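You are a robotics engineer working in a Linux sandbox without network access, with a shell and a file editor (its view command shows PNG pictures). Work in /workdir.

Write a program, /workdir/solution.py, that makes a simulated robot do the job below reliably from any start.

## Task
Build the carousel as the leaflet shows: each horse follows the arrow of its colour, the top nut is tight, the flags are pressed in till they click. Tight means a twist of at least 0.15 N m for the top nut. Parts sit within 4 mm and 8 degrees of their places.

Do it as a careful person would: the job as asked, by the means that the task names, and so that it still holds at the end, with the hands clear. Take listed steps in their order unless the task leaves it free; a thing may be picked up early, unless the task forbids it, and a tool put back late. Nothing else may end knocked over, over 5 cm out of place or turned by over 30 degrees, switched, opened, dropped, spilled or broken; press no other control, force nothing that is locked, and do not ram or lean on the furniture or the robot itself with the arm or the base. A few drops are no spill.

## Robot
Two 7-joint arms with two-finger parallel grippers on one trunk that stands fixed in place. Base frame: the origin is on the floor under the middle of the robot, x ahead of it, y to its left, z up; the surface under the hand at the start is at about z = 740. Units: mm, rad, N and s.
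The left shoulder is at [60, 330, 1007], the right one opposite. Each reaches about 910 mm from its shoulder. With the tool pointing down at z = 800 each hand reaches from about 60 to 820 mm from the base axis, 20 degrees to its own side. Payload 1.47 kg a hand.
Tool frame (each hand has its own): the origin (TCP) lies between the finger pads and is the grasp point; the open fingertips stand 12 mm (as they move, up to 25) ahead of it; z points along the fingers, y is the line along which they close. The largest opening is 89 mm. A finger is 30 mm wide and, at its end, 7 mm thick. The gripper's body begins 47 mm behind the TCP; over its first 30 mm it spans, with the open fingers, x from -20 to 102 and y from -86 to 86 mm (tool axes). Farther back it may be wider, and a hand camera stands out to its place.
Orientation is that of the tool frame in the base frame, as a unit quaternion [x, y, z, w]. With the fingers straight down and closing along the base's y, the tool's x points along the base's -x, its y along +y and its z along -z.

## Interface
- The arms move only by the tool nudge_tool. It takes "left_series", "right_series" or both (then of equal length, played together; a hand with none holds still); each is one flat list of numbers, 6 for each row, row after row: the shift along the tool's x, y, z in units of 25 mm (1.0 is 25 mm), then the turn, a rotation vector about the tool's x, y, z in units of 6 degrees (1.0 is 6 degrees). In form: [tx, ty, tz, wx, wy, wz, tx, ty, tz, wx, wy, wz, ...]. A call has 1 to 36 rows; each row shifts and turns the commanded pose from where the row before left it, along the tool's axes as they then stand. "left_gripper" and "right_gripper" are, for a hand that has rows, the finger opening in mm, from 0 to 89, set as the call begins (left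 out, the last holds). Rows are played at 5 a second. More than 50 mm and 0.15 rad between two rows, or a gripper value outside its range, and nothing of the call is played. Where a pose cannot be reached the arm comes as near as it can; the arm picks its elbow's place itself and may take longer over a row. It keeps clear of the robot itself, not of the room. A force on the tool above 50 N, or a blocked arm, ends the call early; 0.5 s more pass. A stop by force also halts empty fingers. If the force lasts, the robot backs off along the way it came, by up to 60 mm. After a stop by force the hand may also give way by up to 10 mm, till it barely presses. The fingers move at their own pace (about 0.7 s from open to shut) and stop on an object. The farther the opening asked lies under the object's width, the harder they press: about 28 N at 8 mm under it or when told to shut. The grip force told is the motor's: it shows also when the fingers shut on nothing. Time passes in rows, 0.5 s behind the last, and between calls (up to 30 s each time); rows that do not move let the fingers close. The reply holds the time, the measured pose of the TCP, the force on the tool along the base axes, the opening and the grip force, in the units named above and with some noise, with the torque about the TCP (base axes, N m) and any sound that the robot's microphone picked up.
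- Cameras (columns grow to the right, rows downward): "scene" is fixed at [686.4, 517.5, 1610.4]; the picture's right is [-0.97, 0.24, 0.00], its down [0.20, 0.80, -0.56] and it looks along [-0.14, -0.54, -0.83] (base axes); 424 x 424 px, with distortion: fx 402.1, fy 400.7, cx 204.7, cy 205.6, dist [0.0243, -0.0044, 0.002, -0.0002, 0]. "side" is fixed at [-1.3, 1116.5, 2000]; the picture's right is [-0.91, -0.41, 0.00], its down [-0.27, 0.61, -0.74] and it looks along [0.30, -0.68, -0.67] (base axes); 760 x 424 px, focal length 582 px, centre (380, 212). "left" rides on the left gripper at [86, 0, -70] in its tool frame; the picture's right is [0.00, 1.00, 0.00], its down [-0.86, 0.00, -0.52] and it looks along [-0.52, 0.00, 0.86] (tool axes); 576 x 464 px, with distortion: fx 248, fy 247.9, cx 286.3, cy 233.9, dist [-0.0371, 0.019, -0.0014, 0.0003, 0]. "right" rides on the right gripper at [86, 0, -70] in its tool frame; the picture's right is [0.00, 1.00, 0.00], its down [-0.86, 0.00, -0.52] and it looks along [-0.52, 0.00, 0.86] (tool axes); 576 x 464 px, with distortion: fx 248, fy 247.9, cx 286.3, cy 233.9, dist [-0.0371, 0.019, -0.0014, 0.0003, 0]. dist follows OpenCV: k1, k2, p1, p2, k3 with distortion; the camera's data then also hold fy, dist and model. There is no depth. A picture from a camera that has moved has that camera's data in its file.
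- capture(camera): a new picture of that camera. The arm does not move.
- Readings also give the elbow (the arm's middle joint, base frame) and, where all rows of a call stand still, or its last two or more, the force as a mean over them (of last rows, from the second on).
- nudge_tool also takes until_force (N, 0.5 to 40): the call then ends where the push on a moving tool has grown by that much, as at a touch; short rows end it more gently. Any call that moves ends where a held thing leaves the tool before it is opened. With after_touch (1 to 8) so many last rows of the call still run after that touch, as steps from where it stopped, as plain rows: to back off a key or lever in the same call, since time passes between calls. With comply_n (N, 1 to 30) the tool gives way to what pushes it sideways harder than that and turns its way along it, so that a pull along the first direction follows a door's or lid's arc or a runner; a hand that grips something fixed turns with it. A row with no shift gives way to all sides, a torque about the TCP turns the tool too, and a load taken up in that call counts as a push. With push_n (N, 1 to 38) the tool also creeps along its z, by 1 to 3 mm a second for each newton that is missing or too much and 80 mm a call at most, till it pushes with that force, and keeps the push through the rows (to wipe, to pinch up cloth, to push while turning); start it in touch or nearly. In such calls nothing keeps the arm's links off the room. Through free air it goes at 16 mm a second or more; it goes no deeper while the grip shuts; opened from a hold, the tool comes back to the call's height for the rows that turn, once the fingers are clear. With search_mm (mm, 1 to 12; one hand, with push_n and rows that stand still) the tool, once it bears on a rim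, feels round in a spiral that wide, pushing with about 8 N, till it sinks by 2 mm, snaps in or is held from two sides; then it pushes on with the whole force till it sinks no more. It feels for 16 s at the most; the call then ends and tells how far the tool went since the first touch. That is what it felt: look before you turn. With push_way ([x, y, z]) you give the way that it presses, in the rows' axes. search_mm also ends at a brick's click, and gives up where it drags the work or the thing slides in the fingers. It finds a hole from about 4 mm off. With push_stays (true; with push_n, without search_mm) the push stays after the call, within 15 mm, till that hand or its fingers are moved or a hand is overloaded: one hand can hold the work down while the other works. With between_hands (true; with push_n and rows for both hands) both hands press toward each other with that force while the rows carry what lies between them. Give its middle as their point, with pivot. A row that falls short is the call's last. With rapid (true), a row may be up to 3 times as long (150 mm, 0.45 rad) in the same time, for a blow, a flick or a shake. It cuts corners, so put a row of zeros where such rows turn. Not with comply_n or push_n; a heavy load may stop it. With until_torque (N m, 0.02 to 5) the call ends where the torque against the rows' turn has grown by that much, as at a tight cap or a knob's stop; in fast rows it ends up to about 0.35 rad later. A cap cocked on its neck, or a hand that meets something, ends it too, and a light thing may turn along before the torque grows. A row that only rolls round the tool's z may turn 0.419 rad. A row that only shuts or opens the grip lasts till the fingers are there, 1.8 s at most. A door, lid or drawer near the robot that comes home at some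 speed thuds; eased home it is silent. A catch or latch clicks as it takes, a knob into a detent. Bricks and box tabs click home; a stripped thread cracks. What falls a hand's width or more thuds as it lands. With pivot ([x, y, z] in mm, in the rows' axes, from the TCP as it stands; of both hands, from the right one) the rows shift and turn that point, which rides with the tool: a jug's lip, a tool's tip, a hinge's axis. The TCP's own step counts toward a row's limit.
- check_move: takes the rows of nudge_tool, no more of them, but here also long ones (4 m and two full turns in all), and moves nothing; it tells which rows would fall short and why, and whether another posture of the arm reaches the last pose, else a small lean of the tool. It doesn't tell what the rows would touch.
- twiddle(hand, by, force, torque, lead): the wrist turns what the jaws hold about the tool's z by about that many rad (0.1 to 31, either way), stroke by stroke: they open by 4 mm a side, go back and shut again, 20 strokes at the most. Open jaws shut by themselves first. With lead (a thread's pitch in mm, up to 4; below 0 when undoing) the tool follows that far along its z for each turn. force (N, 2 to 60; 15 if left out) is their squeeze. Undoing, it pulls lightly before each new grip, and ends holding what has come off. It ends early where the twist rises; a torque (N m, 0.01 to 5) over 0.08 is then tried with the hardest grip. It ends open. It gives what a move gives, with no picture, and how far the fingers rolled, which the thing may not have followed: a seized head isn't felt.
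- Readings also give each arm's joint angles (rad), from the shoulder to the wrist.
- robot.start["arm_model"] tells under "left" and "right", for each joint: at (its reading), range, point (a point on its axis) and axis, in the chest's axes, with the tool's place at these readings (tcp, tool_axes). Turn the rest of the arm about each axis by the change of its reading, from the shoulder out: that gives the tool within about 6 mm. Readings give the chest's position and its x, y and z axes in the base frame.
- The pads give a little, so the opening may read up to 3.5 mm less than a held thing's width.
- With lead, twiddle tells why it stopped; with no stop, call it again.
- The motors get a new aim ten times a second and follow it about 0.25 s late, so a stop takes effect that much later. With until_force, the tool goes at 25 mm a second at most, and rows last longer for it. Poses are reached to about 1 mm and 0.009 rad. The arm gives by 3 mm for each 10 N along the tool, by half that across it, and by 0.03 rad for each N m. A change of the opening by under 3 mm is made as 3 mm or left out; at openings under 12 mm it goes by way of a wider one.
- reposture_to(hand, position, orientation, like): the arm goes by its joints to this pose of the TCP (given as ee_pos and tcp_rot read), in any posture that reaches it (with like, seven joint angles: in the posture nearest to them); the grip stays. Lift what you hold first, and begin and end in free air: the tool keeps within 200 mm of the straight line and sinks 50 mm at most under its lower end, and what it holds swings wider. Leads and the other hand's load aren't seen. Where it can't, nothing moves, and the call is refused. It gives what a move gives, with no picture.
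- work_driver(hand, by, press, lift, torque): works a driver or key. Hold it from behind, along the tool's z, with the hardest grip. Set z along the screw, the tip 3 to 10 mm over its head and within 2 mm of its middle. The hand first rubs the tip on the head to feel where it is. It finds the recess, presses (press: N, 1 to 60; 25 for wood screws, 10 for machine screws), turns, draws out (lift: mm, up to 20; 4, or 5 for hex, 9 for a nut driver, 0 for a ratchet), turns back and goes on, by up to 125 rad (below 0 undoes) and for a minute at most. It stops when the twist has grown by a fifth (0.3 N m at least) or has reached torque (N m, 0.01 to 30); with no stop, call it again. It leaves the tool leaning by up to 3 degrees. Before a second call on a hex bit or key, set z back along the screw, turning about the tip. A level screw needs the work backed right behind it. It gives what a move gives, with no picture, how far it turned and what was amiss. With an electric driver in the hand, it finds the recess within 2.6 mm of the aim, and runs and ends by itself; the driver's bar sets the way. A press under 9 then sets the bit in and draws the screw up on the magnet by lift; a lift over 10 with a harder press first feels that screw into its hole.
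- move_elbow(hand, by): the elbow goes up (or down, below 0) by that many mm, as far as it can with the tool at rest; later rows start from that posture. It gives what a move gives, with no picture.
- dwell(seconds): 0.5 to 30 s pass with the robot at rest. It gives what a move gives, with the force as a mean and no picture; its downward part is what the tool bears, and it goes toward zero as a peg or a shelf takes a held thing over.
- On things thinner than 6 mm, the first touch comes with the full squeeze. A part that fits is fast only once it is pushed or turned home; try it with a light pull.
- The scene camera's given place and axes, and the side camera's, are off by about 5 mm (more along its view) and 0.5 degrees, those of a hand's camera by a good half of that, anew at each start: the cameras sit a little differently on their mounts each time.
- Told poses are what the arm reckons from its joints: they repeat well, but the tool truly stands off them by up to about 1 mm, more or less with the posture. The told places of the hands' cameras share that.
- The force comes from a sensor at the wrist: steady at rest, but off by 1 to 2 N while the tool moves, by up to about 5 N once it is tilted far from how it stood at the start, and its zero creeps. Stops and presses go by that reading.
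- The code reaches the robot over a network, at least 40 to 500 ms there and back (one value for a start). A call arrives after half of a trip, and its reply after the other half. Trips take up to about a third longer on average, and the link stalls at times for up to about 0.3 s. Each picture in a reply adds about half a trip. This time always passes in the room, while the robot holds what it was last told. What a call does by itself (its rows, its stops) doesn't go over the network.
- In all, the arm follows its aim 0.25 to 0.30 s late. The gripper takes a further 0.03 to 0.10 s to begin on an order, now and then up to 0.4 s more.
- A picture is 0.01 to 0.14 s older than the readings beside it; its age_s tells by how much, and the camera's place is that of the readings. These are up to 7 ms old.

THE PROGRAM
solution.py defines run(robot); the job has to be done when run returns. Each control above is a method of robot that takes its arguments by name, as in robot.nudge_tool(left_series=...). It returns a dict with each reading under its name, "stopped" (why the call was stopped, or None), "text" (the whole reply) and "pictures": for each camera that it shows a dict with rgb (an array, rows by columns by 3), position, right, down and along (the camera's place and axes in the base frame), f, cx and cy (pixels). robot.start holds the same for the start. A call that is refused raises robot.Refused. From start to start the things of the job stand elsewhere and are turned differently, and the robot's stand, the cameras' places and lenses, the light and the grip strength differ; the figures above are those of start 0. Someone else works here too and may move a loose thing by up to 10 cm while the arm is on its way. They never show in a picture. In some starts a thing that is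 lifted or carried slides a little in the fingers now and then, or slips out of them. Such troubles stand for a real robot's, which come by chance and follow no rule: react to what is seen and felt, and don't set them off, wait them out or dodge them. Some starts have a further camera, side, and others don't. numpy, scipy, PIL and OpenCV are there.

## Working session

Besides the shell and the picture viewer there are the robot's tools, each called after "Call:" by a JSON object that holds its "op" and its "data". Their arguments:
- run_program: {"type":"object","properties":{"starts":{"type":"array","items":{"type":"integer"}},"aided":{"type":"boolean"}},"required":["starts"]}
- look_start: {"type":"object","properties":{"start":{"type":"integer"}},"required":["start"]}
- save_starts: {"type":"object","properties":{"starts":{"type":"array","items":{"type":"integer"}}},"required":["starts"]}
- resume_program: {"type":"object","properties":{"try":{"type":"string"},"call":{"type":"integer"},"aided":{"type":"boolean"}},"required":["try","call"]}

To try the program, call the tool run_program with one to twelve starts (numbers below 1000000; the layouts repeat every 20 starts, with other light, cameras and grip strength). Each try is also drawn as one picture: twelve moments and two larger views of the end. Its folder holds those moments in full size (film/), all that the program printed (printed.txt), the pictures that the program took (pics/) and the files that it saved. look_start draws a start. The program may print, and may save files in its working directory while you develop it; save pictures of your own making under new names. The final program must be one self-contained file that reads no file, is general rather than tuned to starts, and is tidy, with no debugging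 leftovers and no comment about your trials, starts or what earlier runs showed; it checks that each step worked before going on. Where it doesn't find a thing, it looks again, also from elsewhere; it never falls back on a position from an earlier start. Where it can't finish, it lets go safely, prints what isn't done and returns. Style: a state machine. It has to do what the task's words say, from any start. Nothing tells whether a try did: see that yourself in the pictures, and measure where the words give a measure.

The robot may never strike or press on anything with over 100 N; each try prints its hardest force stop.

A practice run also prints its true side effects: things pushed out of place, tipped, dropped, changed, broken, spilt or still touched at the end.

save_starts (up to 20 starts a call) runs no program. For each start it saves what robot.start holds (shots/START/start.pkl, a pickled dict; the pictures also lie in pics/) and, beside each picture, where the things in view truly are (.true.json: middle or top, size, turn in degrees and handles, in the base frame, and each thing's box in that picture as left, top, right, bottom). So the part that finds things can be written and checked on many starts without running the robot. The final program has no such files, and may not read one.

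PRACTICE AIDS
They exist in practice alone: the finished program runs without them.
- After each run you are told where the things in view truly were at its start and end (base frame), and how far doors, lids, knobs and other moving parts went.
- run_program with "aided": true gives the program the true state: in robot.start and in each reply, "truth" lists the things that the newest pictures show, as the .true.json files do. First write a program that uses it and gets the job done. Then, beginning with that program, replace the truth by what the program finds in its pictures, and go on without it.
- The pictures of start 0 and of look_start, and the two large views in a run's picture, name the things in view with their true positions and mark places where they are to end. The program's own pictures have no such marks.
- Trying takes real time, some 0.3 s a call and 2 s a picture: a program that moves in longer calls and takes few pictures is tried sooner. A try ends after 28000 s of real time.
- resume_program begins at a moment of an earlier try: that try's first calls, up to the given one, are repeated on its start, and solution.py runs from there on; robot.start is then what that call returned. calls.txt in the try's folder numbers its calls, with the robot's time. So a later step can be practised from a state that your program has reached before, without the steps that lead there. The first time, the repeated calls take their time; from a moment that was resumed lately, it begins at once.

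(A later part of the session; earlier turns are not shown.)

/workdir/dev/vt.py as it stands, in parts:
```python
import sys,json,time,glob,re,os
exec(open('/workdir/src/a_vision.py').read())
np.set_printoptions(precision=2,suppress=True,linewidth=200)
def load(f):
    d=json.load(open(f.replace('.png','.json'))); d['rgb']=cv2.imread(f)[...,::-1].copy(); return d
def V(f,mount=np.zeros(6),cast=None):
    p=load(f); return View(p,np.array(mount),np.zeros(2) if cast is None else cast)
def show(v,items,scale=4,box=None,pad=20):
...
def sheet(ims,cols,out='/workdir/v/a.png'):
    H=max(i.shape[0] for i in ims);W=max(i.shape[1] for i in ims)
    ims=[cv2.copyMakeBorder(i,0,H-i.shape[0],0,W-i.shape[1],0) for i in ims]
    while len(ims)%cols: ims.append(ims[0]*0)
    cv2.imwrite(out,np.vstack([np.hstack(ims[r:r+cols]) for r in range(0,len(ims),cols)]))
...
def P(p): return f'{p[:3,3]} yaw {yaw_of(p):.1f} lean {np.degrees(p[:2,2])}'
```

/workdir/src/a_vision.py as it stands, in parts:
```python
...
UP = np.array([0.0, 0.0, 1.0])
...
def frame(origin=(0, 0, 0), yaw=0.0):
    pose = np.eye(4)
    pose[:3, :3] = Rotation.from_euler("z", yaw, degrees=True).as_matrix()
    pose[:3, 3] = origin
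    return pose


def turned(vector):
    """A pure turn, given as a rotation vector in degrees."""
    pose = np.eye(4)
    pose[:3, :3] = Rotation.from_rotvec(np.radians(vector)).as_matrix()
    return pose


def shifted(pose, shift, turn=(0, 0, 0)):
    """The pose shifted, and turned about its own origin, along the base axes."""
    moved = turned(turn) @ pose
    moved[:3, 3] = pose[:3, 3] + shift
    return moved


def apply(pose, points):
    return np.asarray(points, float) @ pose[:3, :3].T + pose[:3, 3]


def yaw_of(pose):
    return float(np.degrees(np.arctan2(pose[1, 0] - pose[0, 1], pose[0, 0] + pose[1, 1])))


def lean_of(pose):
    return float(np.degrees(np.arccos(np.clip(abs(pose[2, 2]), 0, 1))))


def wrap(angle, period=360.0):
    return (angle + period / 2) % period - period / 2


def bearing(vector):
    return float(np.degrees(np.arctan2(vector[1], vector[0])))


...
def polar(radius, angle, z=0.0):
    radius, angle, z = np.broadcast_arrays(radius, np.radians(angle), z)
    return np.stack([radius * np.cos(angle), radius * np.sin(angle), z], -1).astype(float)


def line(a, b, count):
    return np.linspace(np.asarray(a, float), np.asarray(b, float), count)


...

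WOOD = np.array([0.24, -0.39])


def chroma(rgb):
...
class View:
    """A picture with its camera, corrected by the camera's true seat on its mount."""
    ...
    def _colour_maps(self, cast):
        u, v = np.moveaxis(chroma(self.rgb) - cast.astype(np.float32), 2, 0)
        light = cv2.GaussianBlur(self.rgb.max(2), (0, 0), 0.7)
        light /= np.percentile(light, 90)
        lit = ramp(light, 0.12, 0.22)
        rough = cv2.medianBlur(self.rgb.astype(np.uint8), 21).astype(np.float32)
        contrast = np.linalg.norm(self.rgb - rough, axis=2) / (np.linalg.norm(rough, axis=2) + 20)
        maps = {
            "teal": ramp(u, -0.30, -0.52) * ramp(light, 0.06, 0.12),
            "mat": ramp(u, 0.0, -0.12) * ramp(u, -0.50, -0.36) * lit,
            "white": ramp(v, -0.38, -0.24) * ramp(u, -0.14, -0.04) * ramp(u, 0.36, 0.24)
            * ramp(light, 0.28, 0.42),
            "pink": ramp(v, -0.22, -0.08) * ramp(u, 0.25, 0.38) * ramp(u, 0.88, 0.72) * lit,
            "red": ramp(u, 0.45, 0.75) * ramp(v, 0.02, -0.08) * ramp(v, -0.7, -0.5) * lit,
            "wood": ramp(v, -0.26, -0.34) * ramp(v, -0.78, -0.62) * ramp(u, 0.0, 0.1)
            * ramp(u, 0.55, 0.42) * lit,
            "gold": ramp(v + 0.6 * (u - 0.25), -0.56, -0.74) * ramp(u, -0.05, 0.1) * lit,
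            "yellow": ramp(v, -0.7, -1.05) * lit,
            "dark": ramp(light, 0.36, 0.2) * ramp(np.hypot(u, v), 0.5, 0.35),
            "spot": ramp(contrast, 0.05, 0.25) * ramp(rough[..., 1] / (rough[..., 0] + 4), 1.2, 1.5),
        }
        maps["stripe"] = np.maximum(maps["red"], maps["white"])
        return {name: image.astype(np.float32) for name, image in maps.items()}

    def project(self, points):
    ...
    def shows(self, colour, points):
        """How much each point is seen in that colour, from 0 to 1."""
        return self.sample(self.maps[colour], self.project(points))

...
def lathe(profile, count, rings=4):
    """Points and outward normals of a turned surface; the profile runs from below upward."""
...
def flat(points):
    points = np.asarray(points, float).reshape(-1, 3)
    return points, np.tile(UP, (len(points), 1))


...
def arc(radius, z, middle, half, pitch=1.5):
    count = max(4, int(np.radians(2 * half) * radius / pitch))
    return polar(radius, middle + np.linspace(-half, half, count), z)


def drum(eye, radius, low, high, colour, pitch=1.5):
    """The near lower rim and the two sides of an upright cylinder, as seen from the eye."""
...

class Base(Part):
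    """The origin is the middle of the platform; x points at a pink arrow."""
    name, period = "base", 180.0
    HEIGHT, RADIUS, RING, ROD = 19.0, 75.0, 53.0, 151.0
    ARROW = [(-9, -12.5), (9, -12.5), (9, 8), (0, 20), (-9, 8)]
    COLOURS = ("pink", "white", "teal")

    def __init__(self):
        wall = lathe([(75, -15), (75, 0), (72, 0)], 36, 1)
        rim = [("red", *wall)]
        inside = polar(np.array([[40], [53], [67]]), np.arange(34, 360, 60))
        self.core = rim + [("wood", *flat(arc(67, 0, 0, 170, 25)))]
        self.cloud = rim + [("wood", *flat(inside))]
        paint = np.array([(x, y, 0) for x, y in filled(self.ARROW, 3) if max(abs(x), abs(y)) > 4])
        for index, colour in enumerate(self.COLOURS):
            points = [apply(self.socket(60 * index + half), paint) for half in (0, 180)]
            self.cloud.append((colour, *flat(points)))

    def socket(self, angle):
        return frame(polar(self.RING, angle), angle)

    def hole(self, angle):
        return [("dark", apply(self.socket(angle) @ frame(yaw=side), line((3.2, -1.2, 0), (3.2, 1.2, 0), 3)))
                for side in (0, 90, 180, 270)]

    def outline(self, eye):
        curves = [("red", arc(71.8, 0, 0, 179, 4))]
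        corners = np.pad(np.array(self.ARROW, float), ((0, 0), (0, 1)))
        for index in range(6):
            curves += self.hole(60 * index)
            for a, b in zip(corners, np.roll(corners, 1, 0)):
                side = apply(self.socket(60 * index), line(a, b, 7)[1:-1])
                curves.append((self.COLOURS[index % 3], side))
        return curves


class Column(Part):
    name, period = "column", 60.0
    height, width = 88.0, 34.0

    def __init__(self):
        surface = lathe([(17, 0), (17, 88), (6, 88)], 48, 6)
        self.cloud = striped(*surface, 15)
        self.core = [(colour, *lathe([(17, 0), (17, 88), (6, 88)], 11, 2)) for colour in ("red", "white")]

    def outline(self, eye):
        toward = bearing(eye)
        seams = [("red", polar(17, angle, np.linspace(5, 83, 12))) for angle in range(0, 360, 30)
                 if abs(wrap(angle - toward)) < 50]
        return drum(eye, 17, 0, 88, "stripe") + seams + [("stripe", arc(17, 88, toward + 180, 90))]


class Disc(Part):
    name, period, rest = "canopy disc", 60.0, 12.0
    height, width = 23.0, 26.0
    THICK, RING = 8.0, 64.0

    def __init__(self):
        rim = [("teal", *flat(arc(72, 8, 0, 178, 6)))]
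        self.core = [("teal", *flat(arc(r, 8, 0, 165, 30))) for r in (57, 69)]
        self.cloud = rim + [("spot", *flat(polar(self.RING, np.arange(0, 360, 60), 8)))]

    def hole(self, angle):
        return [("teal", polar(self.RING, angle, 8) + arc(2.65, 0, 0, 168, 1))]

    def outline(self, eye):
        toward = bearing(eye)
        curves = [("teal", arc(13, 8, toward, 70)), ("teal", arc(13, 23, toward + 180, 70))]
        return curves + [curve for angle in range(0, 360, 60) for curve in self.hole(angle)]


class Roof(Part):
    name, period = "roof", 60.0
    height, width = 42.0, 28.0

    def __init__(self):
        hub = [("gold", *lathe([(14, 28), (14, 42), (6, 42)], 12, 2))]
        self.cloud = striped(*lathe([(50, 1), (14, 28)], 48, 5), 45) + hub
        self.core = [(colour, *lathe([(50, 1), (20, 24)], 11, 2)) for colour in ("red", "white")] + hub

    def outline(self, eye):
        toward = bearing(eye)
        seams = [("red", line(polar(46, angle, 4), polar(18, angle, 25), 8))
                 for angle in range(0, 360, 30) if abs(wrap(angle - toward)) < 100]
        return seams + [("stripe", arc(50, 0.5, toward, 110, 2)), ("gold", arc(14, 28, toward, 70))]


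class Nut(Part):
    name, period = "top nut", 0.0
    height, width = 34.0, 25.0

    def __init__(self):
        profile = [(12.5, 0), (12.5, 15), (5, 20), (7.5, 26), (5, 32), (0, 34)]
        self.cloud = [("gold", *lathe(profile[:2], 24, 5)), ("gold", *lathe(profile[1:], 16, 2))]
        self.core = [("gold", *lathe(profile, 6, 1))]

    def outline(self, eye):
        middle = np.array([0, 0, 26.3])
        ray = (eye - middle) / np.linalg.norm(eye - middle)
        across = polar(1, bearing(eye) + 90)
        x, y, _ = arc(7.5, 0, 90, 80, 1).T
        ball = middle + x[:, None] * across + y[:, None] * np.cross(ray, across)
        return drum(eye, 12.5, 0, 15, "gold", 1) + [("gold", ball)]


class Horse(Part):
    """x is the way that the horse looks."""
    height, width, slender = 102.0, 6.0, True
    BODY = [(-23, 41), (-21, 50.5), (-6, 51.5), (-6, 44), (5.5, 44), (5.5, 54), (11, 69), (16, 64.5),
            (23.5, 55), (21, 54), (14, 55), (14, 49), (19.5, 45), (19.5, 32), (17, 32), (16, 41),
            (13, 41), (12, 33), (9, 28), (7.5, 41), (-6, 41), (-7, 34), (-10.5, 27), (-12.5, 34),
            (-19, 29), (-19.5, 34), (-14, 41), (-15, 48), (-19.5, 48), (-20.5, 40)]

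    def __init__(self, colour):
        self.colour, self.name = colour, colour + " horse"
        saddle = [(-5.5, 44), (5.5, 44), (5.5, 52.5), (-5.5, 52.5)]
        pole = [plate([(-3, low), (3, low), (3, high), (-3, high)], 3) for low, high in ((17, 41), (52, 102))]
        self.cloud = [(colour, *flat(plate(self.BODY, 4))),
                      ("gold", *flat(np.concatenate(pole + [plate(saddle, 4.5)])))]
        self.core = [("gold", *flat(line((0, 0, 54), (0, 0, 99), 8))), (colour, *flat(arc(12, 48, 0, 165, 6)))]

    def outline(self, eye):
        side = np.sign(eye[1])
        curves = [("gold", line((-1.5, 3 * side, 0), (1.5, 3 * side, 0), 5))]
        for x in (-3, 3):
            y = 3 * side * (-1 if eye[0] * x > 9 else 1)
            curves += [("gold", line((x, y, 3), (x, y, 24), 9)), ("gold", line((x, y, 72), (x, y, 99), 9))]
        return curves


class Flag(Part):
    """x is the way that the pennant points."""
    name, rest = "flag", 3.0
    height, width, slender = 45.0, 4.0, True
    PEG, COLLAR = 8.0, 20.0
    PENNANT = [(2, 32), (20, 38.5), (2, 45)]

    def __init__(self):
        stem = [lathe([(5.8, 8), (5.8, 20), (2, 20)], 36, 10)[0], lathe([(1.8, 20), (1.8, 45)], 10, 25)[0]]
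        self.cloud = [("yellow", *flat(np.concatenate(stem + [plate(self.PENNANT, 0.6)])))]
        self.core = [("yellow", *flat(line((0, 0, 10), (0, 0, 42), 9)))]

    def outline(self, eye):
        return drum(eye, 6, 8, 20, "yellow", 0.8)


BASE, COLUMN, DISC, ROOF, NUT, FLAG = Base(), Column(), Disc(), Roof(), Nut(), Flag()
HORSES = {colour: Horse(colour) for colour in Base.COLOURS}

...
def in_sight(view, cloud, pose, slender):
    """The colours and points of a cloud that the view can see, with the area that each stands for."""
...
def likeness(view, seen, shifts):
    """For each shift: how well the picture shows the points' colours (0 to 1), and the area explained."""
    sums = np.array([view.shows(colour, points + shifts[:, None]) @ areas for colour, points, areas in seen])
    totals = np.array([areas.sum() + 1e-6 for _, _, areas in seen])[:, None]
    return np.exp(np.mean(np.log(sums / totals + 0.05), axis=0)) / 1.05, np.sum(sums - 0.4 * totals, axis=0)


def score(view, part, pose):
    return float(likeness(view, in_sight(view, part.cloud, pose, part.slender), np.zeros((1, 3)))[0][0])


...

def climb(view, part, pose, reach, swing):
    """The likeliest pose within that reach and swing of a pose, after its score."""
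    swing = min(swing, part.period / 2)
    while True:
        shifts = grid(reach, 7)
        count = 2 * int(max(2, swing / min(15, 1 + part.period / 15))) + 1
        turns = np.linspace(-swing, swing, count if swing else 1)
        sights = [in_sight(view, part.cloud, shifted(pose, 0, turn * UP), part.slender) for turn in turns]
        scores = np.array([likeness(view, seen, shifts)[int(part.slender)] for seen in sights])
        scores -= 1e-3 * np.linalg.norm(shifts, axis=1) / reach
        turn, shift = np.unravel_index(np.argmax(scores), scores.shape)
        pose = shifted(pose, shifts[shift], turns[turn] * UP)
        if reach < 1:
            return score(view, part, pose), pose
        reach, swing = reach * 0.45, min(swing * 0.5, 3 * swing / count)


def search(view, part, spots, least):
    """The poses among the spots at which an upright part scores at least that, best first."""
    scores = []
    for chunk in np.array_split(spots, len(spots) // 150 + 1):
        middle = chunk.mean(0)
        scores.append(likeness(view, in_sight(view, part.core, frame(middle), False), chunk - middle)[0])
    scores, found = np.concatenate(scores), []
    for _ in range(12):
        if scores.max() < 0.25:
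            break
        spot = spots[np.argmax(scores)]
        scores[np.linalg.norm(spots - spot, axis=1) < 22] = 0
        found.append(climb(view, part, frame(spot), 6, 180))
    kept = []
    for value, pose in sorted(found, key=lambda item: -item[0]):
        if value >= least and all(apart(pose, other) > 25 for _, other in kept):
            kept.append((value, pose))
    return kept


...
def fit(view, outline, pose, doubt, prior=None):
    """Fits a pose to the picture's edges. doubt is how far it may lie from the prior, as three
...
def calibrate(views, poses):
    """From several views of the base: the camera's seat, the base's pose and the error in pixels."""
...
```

```bash
cd /workdir; python3 - <<'E'
s=open('src/a_vision.py').read()
s=s.replace('''    return float(np.degrees(np.arctan2(pose[1, 0] - pose[0, 1], pose[0, 0] + pose[1, 1])))''','''    return bearing(pose[:3, 0])''')
s=s.replace('''        maps["stripe"] = np.maximum(maps["red"], maps["white"])
''','''        maps["stripe"] = np.maximum(maps["red"], maps["white"])
        maps["paint"] = np.max([maps[colour] for colour in PAINTS], axis=0)
''')
s=s.replace('''WOOD = np.array([0.24, -0.39])
''','''WOOD = np.array([0.24, -0.39])
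PAINTS = ("pink", "white", "teal")
''')
a=s.index('class Base(Part)'); b=s.index('class Column')
s=s[:a]+'''class Base(Part):
    """The origin is the middle of the platform; x points at one of the six sockets."""
    name, period = "base", 60.0
    HEIGHT, RADIUS, RING, ROD, SOCKET = 19.0, 75.0, 53.0, 151.0, 15.0
    SHAFT = [(-9, -12.5), (9, -12.5), (9, 8), (-9, 8)]

    def __init__(self):
        rim = [("red", *lathe([(75, -15), (75, 0), (72, 0)], 36, 1))]
        inside = np.concatenate([polar(53, np.arange(30, 360, 60)), arc(39, 0, 0, 170, 20), arc(67, 0, 0, 170, 20)])
        paint = [(x, y, 0) for x in (-7.5, -5, 5, 7.5) for y in (-9, -5, 0, 5, 9)]
        self.core = rim + [("wood", *flat(arc(67, 0, 0, 170, 25))), ("paint", *flat(arc(53, 0, 0, 175, 13)))]
        self.cloud = rim + [("wood", *flat(inside)),
                            ("paint", *flat([apply(self.socket(60 * k), paint) for k in range(6)]))]

    def socket(self, angle):
        return frame(polar(self.RING, angle), angle)

    def outline(self, eye):
        curves = [("red", arc(71.8, 0, 0, 179, 4))]
        for angle in range(0, 360, 60):
            socket = self.socket(angle)
            curves += [("dark", apply(socket @ frame(yaw=side), line((3.2, -1.2, 0), (3.2, 1.2, 0), 3)))
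                       for side in (0, 90, 180, 270)]
            curves += [("paint", apply(socket, line((x, -6, 0), (x, 6, 0), 5))) for x in (-9, 9)]
        return curves

    def arrow(self, views, pose, angle):
        """The colour of the arrow at a socket, and 1 if it points anticlockwise, else -1."""
        def seen(colour, points):
            points = apply(pose @ self.socket(angle), points)
            return np.median([view.shows(colour, points).mean() for view in views])

        colour = max(PAINTS, key=lambda paint: seen(paint, arc(7, 0, 0, 160, 3)))
        return colour, max((1, -1), key=lambda way: seen(colour, line((0, 14 * way, 0), (0, 16 * way, 0), 3)))


'''+s[b:]
s=s.replace("for colour in Base.COLOURS}","for colour in PAINTS}")
s=s.replace('''    SHAFT = [(-9, -12.5), (9, -12.5), (9, 8), (-9, 8)]
''','')
s=s.replace('''    name, period = "column", 60.0
    height, width = 88.0, 34.0''','''    name, period = "column", 60.0
    height, width, radius, hold = 88.0, 34.0, 17.0, 98.0''')
s=s.replace("height, width = 23.0, 26.0","height, width, radius, hold = 23.0, 26.0, 76.0, 34.5")
s=s.replace("height, width = 42.0, 28.0","height, width, radius, hold = 42.0, 28.0, 50.0, 54.5")
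s=s.replace("height, width = 34.0, 25.0","height, width, radius, hold = 34.0, 25.0, 12.5, 28.0")
s=s.replace("height, width, slender = 102.0, 6.0, True","height, width, radius, hold, slender = 102.0, 6.0, 24.0, 107.0, True")
s=s.replace("height, width, slender = 45.0, 4.0, True","height, width, radius, hold, slender = 45.0, 4.0, 20.0, 45.5, True")
s=s.replace('''def climb(view, part, pose, reach, swing):
    """The likeliest pose within that reach and swing of a pose, after its score."""''','''def climb(views, part, pose, reach, swing):
    """The likeliest pose within that reach and swing of a pose, after its score in the first view."""''')
s=s.replace('''        sights = [in_sight(view, part.cloud, shifted(pose, 0, turn * UP), part.slender) for turn in turns]
        scores = np.array([likeness(view, seen, shifts)[int(part.slender)] for seen in sights])
''','''        scores = np.zeros((len(turns), len(shifts)))
        for view in views:
            for row, turn in zip(scores, turns):
                seen = in_sight(view, part.cloud, shifted(pose, 0, turn * UP), part.slender)
                row += likeness(view, seen, shifts)[int(part.slender)]
''')
s=s.replace("return score(view, part, pose), pose","return score(views[0], part, pose), pose").replace("climb(view, part, frame(spot), 6, 180)","climb([view], part, frame(spot), 6, 180)")
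s=s.replace('''        return drum(eye, 6, 8, 20, "yellow", 0.8)''','''        return drum(eye, 6, 8, 20, "gold", 0.8)''')
open('src/a_vision.py','w').write(s)
E
cat > src/b_arm.py <<'E'


# ---------------------------------------------------------------- the arms

FINGERS = 24.7


class Trouble(Exception):
    """Something that the job cannot go on from."""


def upright(position, facing):
    """The tool pointing straight down, with its camera toward that bearing."""
    return frame(position, facing) @ np.diag([1.0, -1.0, -1.0, 1.0])


class Link:
    """Calls the robot and keeps its newest readings."""

    def __init__(self, robot):
        self.robot, self.readings = robot, robot.start

    def call(self, control, **arguments):
        self.readings = getattr(self.robot, control)(**arguments)
        return self.readings


class Arm:
    """One arm with its gripper and camera. aim is the pose that it was last told."""

    def __init__(self, link, side):
        self.link, self.side, self.outward = link, side, 1 if side == "left" else -1
        start = link.robot.start
        model, chest = start["arm_model"][side], np.array(start["chest position"])
        self.zero, self.limits = np.array(model["at"]), np.array(model["range"])
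        self.pivots, self.axes = np.array(model["point"]) + chest, np.array(model["axis"])
        self.axes /= np.linalg.norm(self.axes, axis=1, keepdims=True)
        self.tool = frame(np.array(model["tcp"]) + chest)
        self.tool[:3, :3] = Rotation.from_matrix(np.array(model["tool_axes"]).T).as_matrix()
        self.aim = self.pose
        self.mount, self.cast = np.zeros(6), np.zeros(2)
        self.offset = np.zeros(3)

    def reading(self, name):
        return np.array(self.link.readings[f"{self.side}_{name}"], float)

    @property
    def pose(self):
        pose = frame(self.reading("ee_pos"))
        pose[:3, :3] = Rotation.from_quat(self.reading("tcp_rot")).as_matrix()
        return pose

    def look(self):
        picture = self.link.call("capture", camera=self.side)["pictures"][self.side]
        return View(picture, self.mount, self.cast)

    def forward(self, joints):
        """The tool's pose and the elbow's place at these joint angles."""
        chain = np.eye(4)
        turns = Rotation.from_rotvec(self.axes * (joints - self.zero)[:, None]).as_matrix()
        for index, (turn, pivot) in enumerate(zip(turns, self.pivots)):
            if index == 3:
                elbow = apply(chain, pivot)
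            joint = frame(pivot - turn @ pivot)
            joint[:3, :3] = turn
            chain = chain @ joint
        return chain @ self.tool, elbow

    def posture(self, pose, near=None):
        """Joint angles that reach a pose with the elbow up and hardly swung aside, or None."""
        shoulder = self.pivots[0]
        heading = bearing(pose[:3, 3] - shoulder)
        aside = polar(1, heading + 90)

        def errors(joints):
            reached, elbow = self.forward(joints)
            turn = Rotation.from_matrix(reached[:3, :3] @ pose[:3, :3].T).as_rotvec()
            return np.r_[(reached - pose)[:3, 3] / 100, turn, (elbow - shoulder) @ aside / 20000]

        forearm = np.sign(pose[:3, 2] @ aside) * -2.0 if lean_of(pose) > 45 else 0.0
        found = []
        for roll in (-2.0, 2.0):
            seed = [np.radians(heading) * self.axes[0, 2], 0.3, 0, 1.9, forearm, 1.2, roll]
            result = least_squares(errors, seed, bounds=(self.limits + [0.15, -0.15]).T, max_nfev=80)
            if np.linalg.norm(result.fun[:6]) < 0.003 and result.x[5] > 0.3:
                swing = abs(result.fun[6]) * 20000
                found.append((swing + (0 if near is None else 10 * abs(result.x[6] - near[6])), result.x))
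        return min(found, key=lambda item: item[0])[1] if found else None

    def jump(self, pose, near=None):
        """Goes by the joints, through free air. Tells whether it could."""
        joints = self.posture(pose, near)
        if joints is None:
            return False
        try:
            self.link.call("reposture_to", hand=self.side, position=pose[:3, 3].tolist(), like=joints.tolist(),
                           orientation=Rotation.from_matrix(pose[:3, :3]).as_quat().tolist())
        except self.link.robot.Refused:
            return False
        arrived = not self.link.readings["stopped"]
        self.aim = pose if arrived else self.pose
        return arrived

    def rows(self, poses, pace, spin):
        rows, last = [], self.aim
        for pose in poses:
            turn = Rotation.from_matrix(last[:3, :3].T @ pose[:3, :3]).as_rotvec(degrees=True)
            shift = (pose - last)[:3, 3]
            count = int(np.ceil(max(np.linalg.norm(shift) / pace, np.linalg.norm(turn) / spin, 1) - 1e-6))
            for index in range(count):
                axes = (last @ turned(turn * index / count))[:3, :3]
                rows.append(np.r_[shift @ axes / 25, turn / 6] / count)
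            last = pose
        return rows

    def move(self, *poses, pace=40.0, spin=8.0, opening=None, **options):
        """Goes straight through the poses, pace mm and spin degrees a row. Gives why it stopped, or None."""
        rows, self.aim = self.rows(poses, pace, spin), poses[-1]
        if opening is not None:
            options[f"{self.side}_gripper"] = float(opening)
        for first in range(0, len(rows), 36):
            series = {f"{self.side}_series": np.concatenate(rows[first:first + 36]).tolist()}
            stopped = self.link.call("nudge_tool", **series, **options)["stopped"]
            if stopped:
                break
        if stopped or np.linalg.norm((self.pose - self.aim)[:3, 3]) > 4:
            self.aim = self.pose
        return stopped

    def lift(self, height, **options):
        return self.move(shifted(self.aim, height * UP), **options)

    def grip(self, opening):
        self.move(self.aim, self.aim, opening=opening)
        return float(self.reading("opening"))

    def settle(self, pose, within=0.25, tries=4):
        """Goes to a pose and trims what the joints leave over."""
        self.move(pose, pace=20)
        for _ in range(tries):
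            left = (pose - self.pose)[:3, 3]
            if np.hypot(*left[:2]) < within:
                break
            self.move(shifted(self.aim, 0.8 * left))

    def roll_to(self, pose):
        """The turn about the vertical that leads to a pose within the wrist's range."""
        joints = self.posture(pose, self.reading("joint angles"))
        short = wrap(yaw_of(pose) - yaw_of(self.aim))
        if joints is None:
            return short
        shoulder = self.pivots[0]
        swing = wrap(bearing(pose[:3, 3] - shoulder) - bearing(self.aim[:3, 3] - shoulder))
        rough = swing - np.degrees(joints[6] - self.reading("joint angles")[6])
        return rough + wrap(short - rough)

    def sweep(self, pose, by=(), **options):
        """Goes to a pose by way of these points, rolling evenly as it goes."""
        corners = np.array([self.aim[:3, 3], *by, pose[:3, 3]])
        lengths = np.r_[0, np.cumsum(np.linalg.norm(np.diff(corners, axis=0), axis=1) + 1e-6)]
        roll = self.roll_to(pose)
        shares = np.linspace(0, 1, int(max(lengths[-1] / 32, abs(roll) / 7.5)) + 2)[1:]
        path = []
        for share in shares:
            point = [np.interp(share * lengths[-1], lengths, column) for column in corners.T]
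            path.append(shifted(pose, point - pose[:3, 3], (share - 1) * roll * UP))
        return self.move(*path, **options)
E
cat > dev/t3.py <<'E'
exec(open('dev/vt.py').read()); exec(open('src/b_arm.py').read())
import pickle
class R: start=pickle.load(open('shots/12/start.pkl','rb'))
L=Link(R); A={s:Arm(L,s) for s in('left','right')}
a=A['left']
for z in (860,900,940,980,1000,1030):
    r=500
    while a.posture(upright(np.r_[a.pivots[0,:2]+polar(r,-30)[:2],z],0)) is not None: r+=10
    print(z,'reach',r-10)
t=time.time()
for p,b in (((568,255,900),180),((483,335,900),180),((568,335,900),180),((483,175,900),180),((624,-26,975),300),((651,20,975),0),((545,20,975),180),((658,343,850),90),((658,343,850),270),((540,200,950),180)):
    for near in (None,np.r_[np.zeros(6),2]):
        q=a.posture(upright(p,b),near); print(p,b,q,None if q is None else a.forward(q)[1])
print(time.time()-t)
a=A['right']
for p,b in (((578,-305,900),97.5),((598,20,1025),97.5),((540,-200,950),180),((480,-300,1000),180),((480,-300,1000),90)):
    q=a.posture(upright(p,b)); print(p,b,q,None if q is None else a.forward(q)[1])
def side(A,al):
    A,al=np.radians([A,al]); z=np.array([-np.cos(A)*np.cos(al),-np.sin(A)*np.cos(al),-np.sin(al)]); x=np.array([-np.cos(A)*np.sin(al),-np.sin(A)*np.sin(al),np.cos(al)])
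    T=np.eye(4); T[:3,:3]=np.stack([x,np.cross(z,x),z],1); T[:3,3]=np.array([598,20,800])+polar(90,np.degrees(A)); return T
for s,az in (('left',120),('left',90),('left',180),('right',240)):
    q=A[s].posture(side(az,20)); print(s,az,q,None if q is None else A[s].forward(q)[1])
E
python3 dev/t3.py
```

```text
860 reach 710
900 reach 710
940 reach 700
980 reach 680
1000 reach 670
1030 reach 660
(568, 255, 900) 180 [-0.28  0.24  0.46  1.97 -0.13  0.96 -2.9 ] [ 176.45  339.59 1280.59]
(568, 255, 900) 180 [-0.28  0.24  0.46  1.97 -0.13  0.96 -2.9 ] [ 176.45  339.59 1280.59]
(483, 335, 900) 180 [-1.33 -0.24  1.28  2.31  0.29  0.92  2.9 ] [  95.3   264.24 1295.01]
(483, 335, 900) 180 [-1.33 -0.24  1.28  2.31  0.29  0.92  2.9 ] [  95.3   264.24 1295.01]
(568, 335, 900) 180 [ 0.87  0.33 -0.95  1.99  0.32  0.98  2.9 ] [ 171.55  264.09 1274.8 ]
(568, 335, 900) 180 [ 0.87  0.33 -0.95  1.99  0.32  0.98  2.9 ] [ 171.55  264.09 1274.8 ]
(483, 175, 900) 180 [ 0.35  0.02 -0.    2.22  0.    0.9  -2.79] [ 114.46  310.01 1298.8 ]
(483, 175, 900) 180 [ 0.35  0.02 -0.    2.22  0.    0.9  -2.79] [ 114.46  310.01 1298.8 ]
(624, -26, 975) 300 [ 0.56  0.77  0.    0.9  -0.    1.47 -0.48] [ 264.9   200.62 1179.58]
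(624, -26, 975) 300 [ 0.56  0.77  0.    0.9  -0.    1.47 -0.48] [ 264.9   200.62 1179.58]
(651, 20, 975) 0 [ 0.48  0.78  0.    0.89 -0.    1.47  0.48] [ 275.09  217.14 1178.77]
(651, 20, 975) 0 [ 0.48  0.78  0.    0.89 -0.    1.47  0.48] [ 275.09  217.14 1178.77]
(545, 20, 975) 180 [ 0.57  0.35 -0.    1.56  0.    1.23 -2.57] [ 187.15  248.68 1263.37]
(545, 20, 975) 180 [ 0.57  0.35 -0.    1.56  0.    1.23 -2.57] [ 187.15  248.68 1263.37]
(658, 343, 850) 90 [-0.02  0.55 -0.    1.63 -0.    0.96  1.55] [ 257.19  334.29 1229.71]
(658, 343, 850) 90 [-0.02  0.55 -0.    1.63 -0.    0.96  1.55] [ 257.19  334.29 1229.71]
(658, 343, 850) 270 [-0.02  0.55 -0.    1.64 -0.    0.96 -1.59] [ 257.09  334.29 1229.79]
(658, 343, 850) 270 [-0.02  0.55 -0.    1.64 -0.    0.96 -1.59] [ 257.09  334.29 1229.79]
(540, 200, 950) 180 [ 0.27  0.11 -0.    1.96  0.    1.07 -2.88] [ 140.58  308.15 1292.55]
(540, 200, 950) 180 [ 0.27  0.11 -0.    1.96  0.    1.07 -2.88] [ 140.58  308.15 1292.55]
3.209667205810547
(578, -305, 900) 97.5 [ 0.05  0.23  0.    1.95 -0.    0.96 -1.65] [ 177.64 -324.32 1280.26]
(598, 20, 1025) 97.5 [ 0.58  0.66  0.    0.95 -0.    1.54 -1.12] [ 245.03 -209.59 1206.52]
(540, -200, 950) 180 [ 0.26  0.11  0.    1.96 -0.    1.07 -2.88] [ 140.53 -308.17 1292.63]
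(480, -300, 1000) 180 [ 0.93 -0.26 -0.78  2.14 -0.2   1.2  -2.9 ] [  65.37 -384.5  1299.51]
(480, -300, 1000) 90 [ 0.07 -0.18 -0.    2.14 -0.    1.18 -1.5 ] [  58.68 -330.09 1304.59]
left 120 [ 0.55  0.5  -0.38  2.33  2.18  1.14 -2.73] [ 226.42  251.64 1240.81]
left 90 [ 0.5   0.87 -0.6   1.79  1.69  1.61 -2.53] [ 294.75  235.76 1163.57]
left 180 [ 0.5   0.5   0.38  2.33 -2.18  1.14  2.73] [ 211.12  225.39 1240.94]
right 240 None None
```

```bash
cd /workdir; cat dev/e4.py; cat > dev/t4.py <<'E'
exec(open('dev/vt.py').read())
import itertools
for side,ns in (('right',(3,6,8,11)),('left',(20,22,25,27,29,15,17))):
    vs=[];ps=[]
    for n in ns:
        v=V(f'runs/005_start12/pics/{n:03d}_{side}.png'); s,p=climb([v],BASE,frame((600,22,768),3),10,10); p,k=fit(v,BASE.outline,p,(5,5,5,0,0,3)); print(n,v.eye,round(s,2),k,P(p))
        if s>.45: vs.append(v);ps.append(p)
    t=time.time(); m,p,e=calibrate(vs,ps); print(m,P(p),e,time.time()-t,[BASE.arrow(vs,p,a) for a in range(0,360,60)])
    for v in vs:
        q,k=fit(v,BASE.outline,p,(5,5,0,0,0,3)); print('   ',k,P(q))
sheet([show(v,[(BASE.outline,p)],box=560) for v in vs],3)
E
python3 dev/t4.py
```

```text
def run(robot):
    b=Bot(robot); L=Arm2(b,'left'); R=Arm2(b,'right')
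    cal={}
    for A,other,park,psis in((R,L,[400,330,1020],(0,-90,-180,-270)),(L,R,[420,-230,1020],(0,90,180,270))):
        other.to(park,Rz(60 if other is L else -60)@DOWN)
        P=[]
        for psi,t in zip(psis,(15,-10,0,-10)):
            Rt=Rz(psi)@Ry(-t)@DOWN
            A.to(np.array([590,20,975])+Rz(psi)@[-20-2*t,25,0],Rt); P.append(A.cap())
        cal[A.h]=calib(P)
    c=cal['right'][6:8]; off=np.r_[c-[598,20],0]
    L.to([568,255,900],DOWN); L.cap()
    L.go([640,238,830]); L.cap()
    L.go([600,238,830],Ry(-25)@DOWN); L.cap()
    L.go([568,255,950],DOWN)
    D=Rz(-90)@DOWN
    R.to(np.array([578,-305,900])+off,D); R.grip(50); R.cap()
    R.fine(np.array([578,-305,847])+off,D); R.cap()
    R.grip(0); R.cap()
    R.go(R.p+[0,0,30],step=10); R.go([578,-250,1030]); R.cap()
    R.to(np.r_[c,1030],D); R.cap()
    L.to([560,130,960],Rz(60)@Ry(-30)@DOWN); L.cap()
    R.fine(np.r_[c,1020],D); L.cap()
    R.go(np.r_[R.p[:2],990],until_force=4,step=3); L.cap()
3 [ 438.5   45.7 1019.8] 0.77 123 [599.13  16.95 766.58] yaw -0.2 lean [ 0. -0.]
6 [ 614.6   92.2 1058.5] 0.69 116 [595.71  17.63 765.76] yaw -0.3 lean [ 0. -0.]
8 [ 695.7   -4.9 1044.3] 0.74 133 [596.1   20.51 765.95] yaw -0.3 lean [-0.  0.]
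11 [ 564.4  -52.9 1057.9] 0.71 107 [599.7   19.49 765.93] yaw -0.5 lean [0. 0.]
[ 1.35 -1.73 -2.28 -0.24  0.17 -0.38] [597.55  18.66 767.72] yaw 0.1 lean [0. 0.] 0.14965374936735787 0.16537261009216309 [('pink', 1), ('white', 1), ('teal', 1), ('pink', 1), ('white', 1), ('teal', 1)]
    123 [597.49  18.69 767.72] yaw 0.3 lean [-0.  0.]
    116 [597.71  18.68 767.72] yaw 0.1 lean [ 0. -0.]
    131 [597.42  18.71 767.72] yaw 0.2 lean [-0.  0.]
    109 [597.71  18.57 767.72] yaw -0.1 lean [0. 0.]
20 [ 695.6   -4.7 1044.9] 0.74 136 [599.88  23.29 774.49] yaw 0.2 lean [-0.  0.]
22 [ 613.2   94.2 1058.4] 0.7 131 [593.91  21.9  774.95] yaw 0.3 lean [ 0. -0.]
25 [480.2 255.5 970.4] 0.63 86 [595.2   18.27 775.09] yaw 0.1 lean [-0.  0.]
27 [552.2 238.5 900.1] 0.19 9 [597.75  11.55 766.84] yaw -5.0 lean [-0.  0.]
29 [490.6 239.2 856.9] 0.19 5 [604.92  20.63 767.45] yaw -6.4 lean [ 0. -0.]
15 [ 437.5   45.3 1020.5] 0.76 129 [592.54  17.34 774.39] yaw 0.3 lean [0. 0.]
17 [ 563.4  -51.7 1058.8] 0.7 137 [599.81  18.7  775.1 ] yaw 0.3 lean [-0.  0.]
[ 4.06  0.4   6.72  0.19 -0.28  0.37] [597.    20.31 768.47] yaw -0.2 lean [ 0. -0.] 0.1412071372714399 0.2525618076324463 [('pink', 1), ('white', 1), ('teal', 1), ('pink', 1), ('white', 1), ('teal', 1)]
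    136 [597.13  20.28 768.47] yaw -0.3 lean [-0. -0.]
    132 [596.75  20.19 768.47] yaw -0.1 lean [ 0. -0.]
    85 [597.03  20.52 768.47] yaw -0.1 lean [-0.  0.]
    127 [597.05  20.34 768.47] yaw -0.2 lean [-0.  0.]
    136 [597.    20.27 768.47] yaw -0.1 lean [-0.  0.]
```

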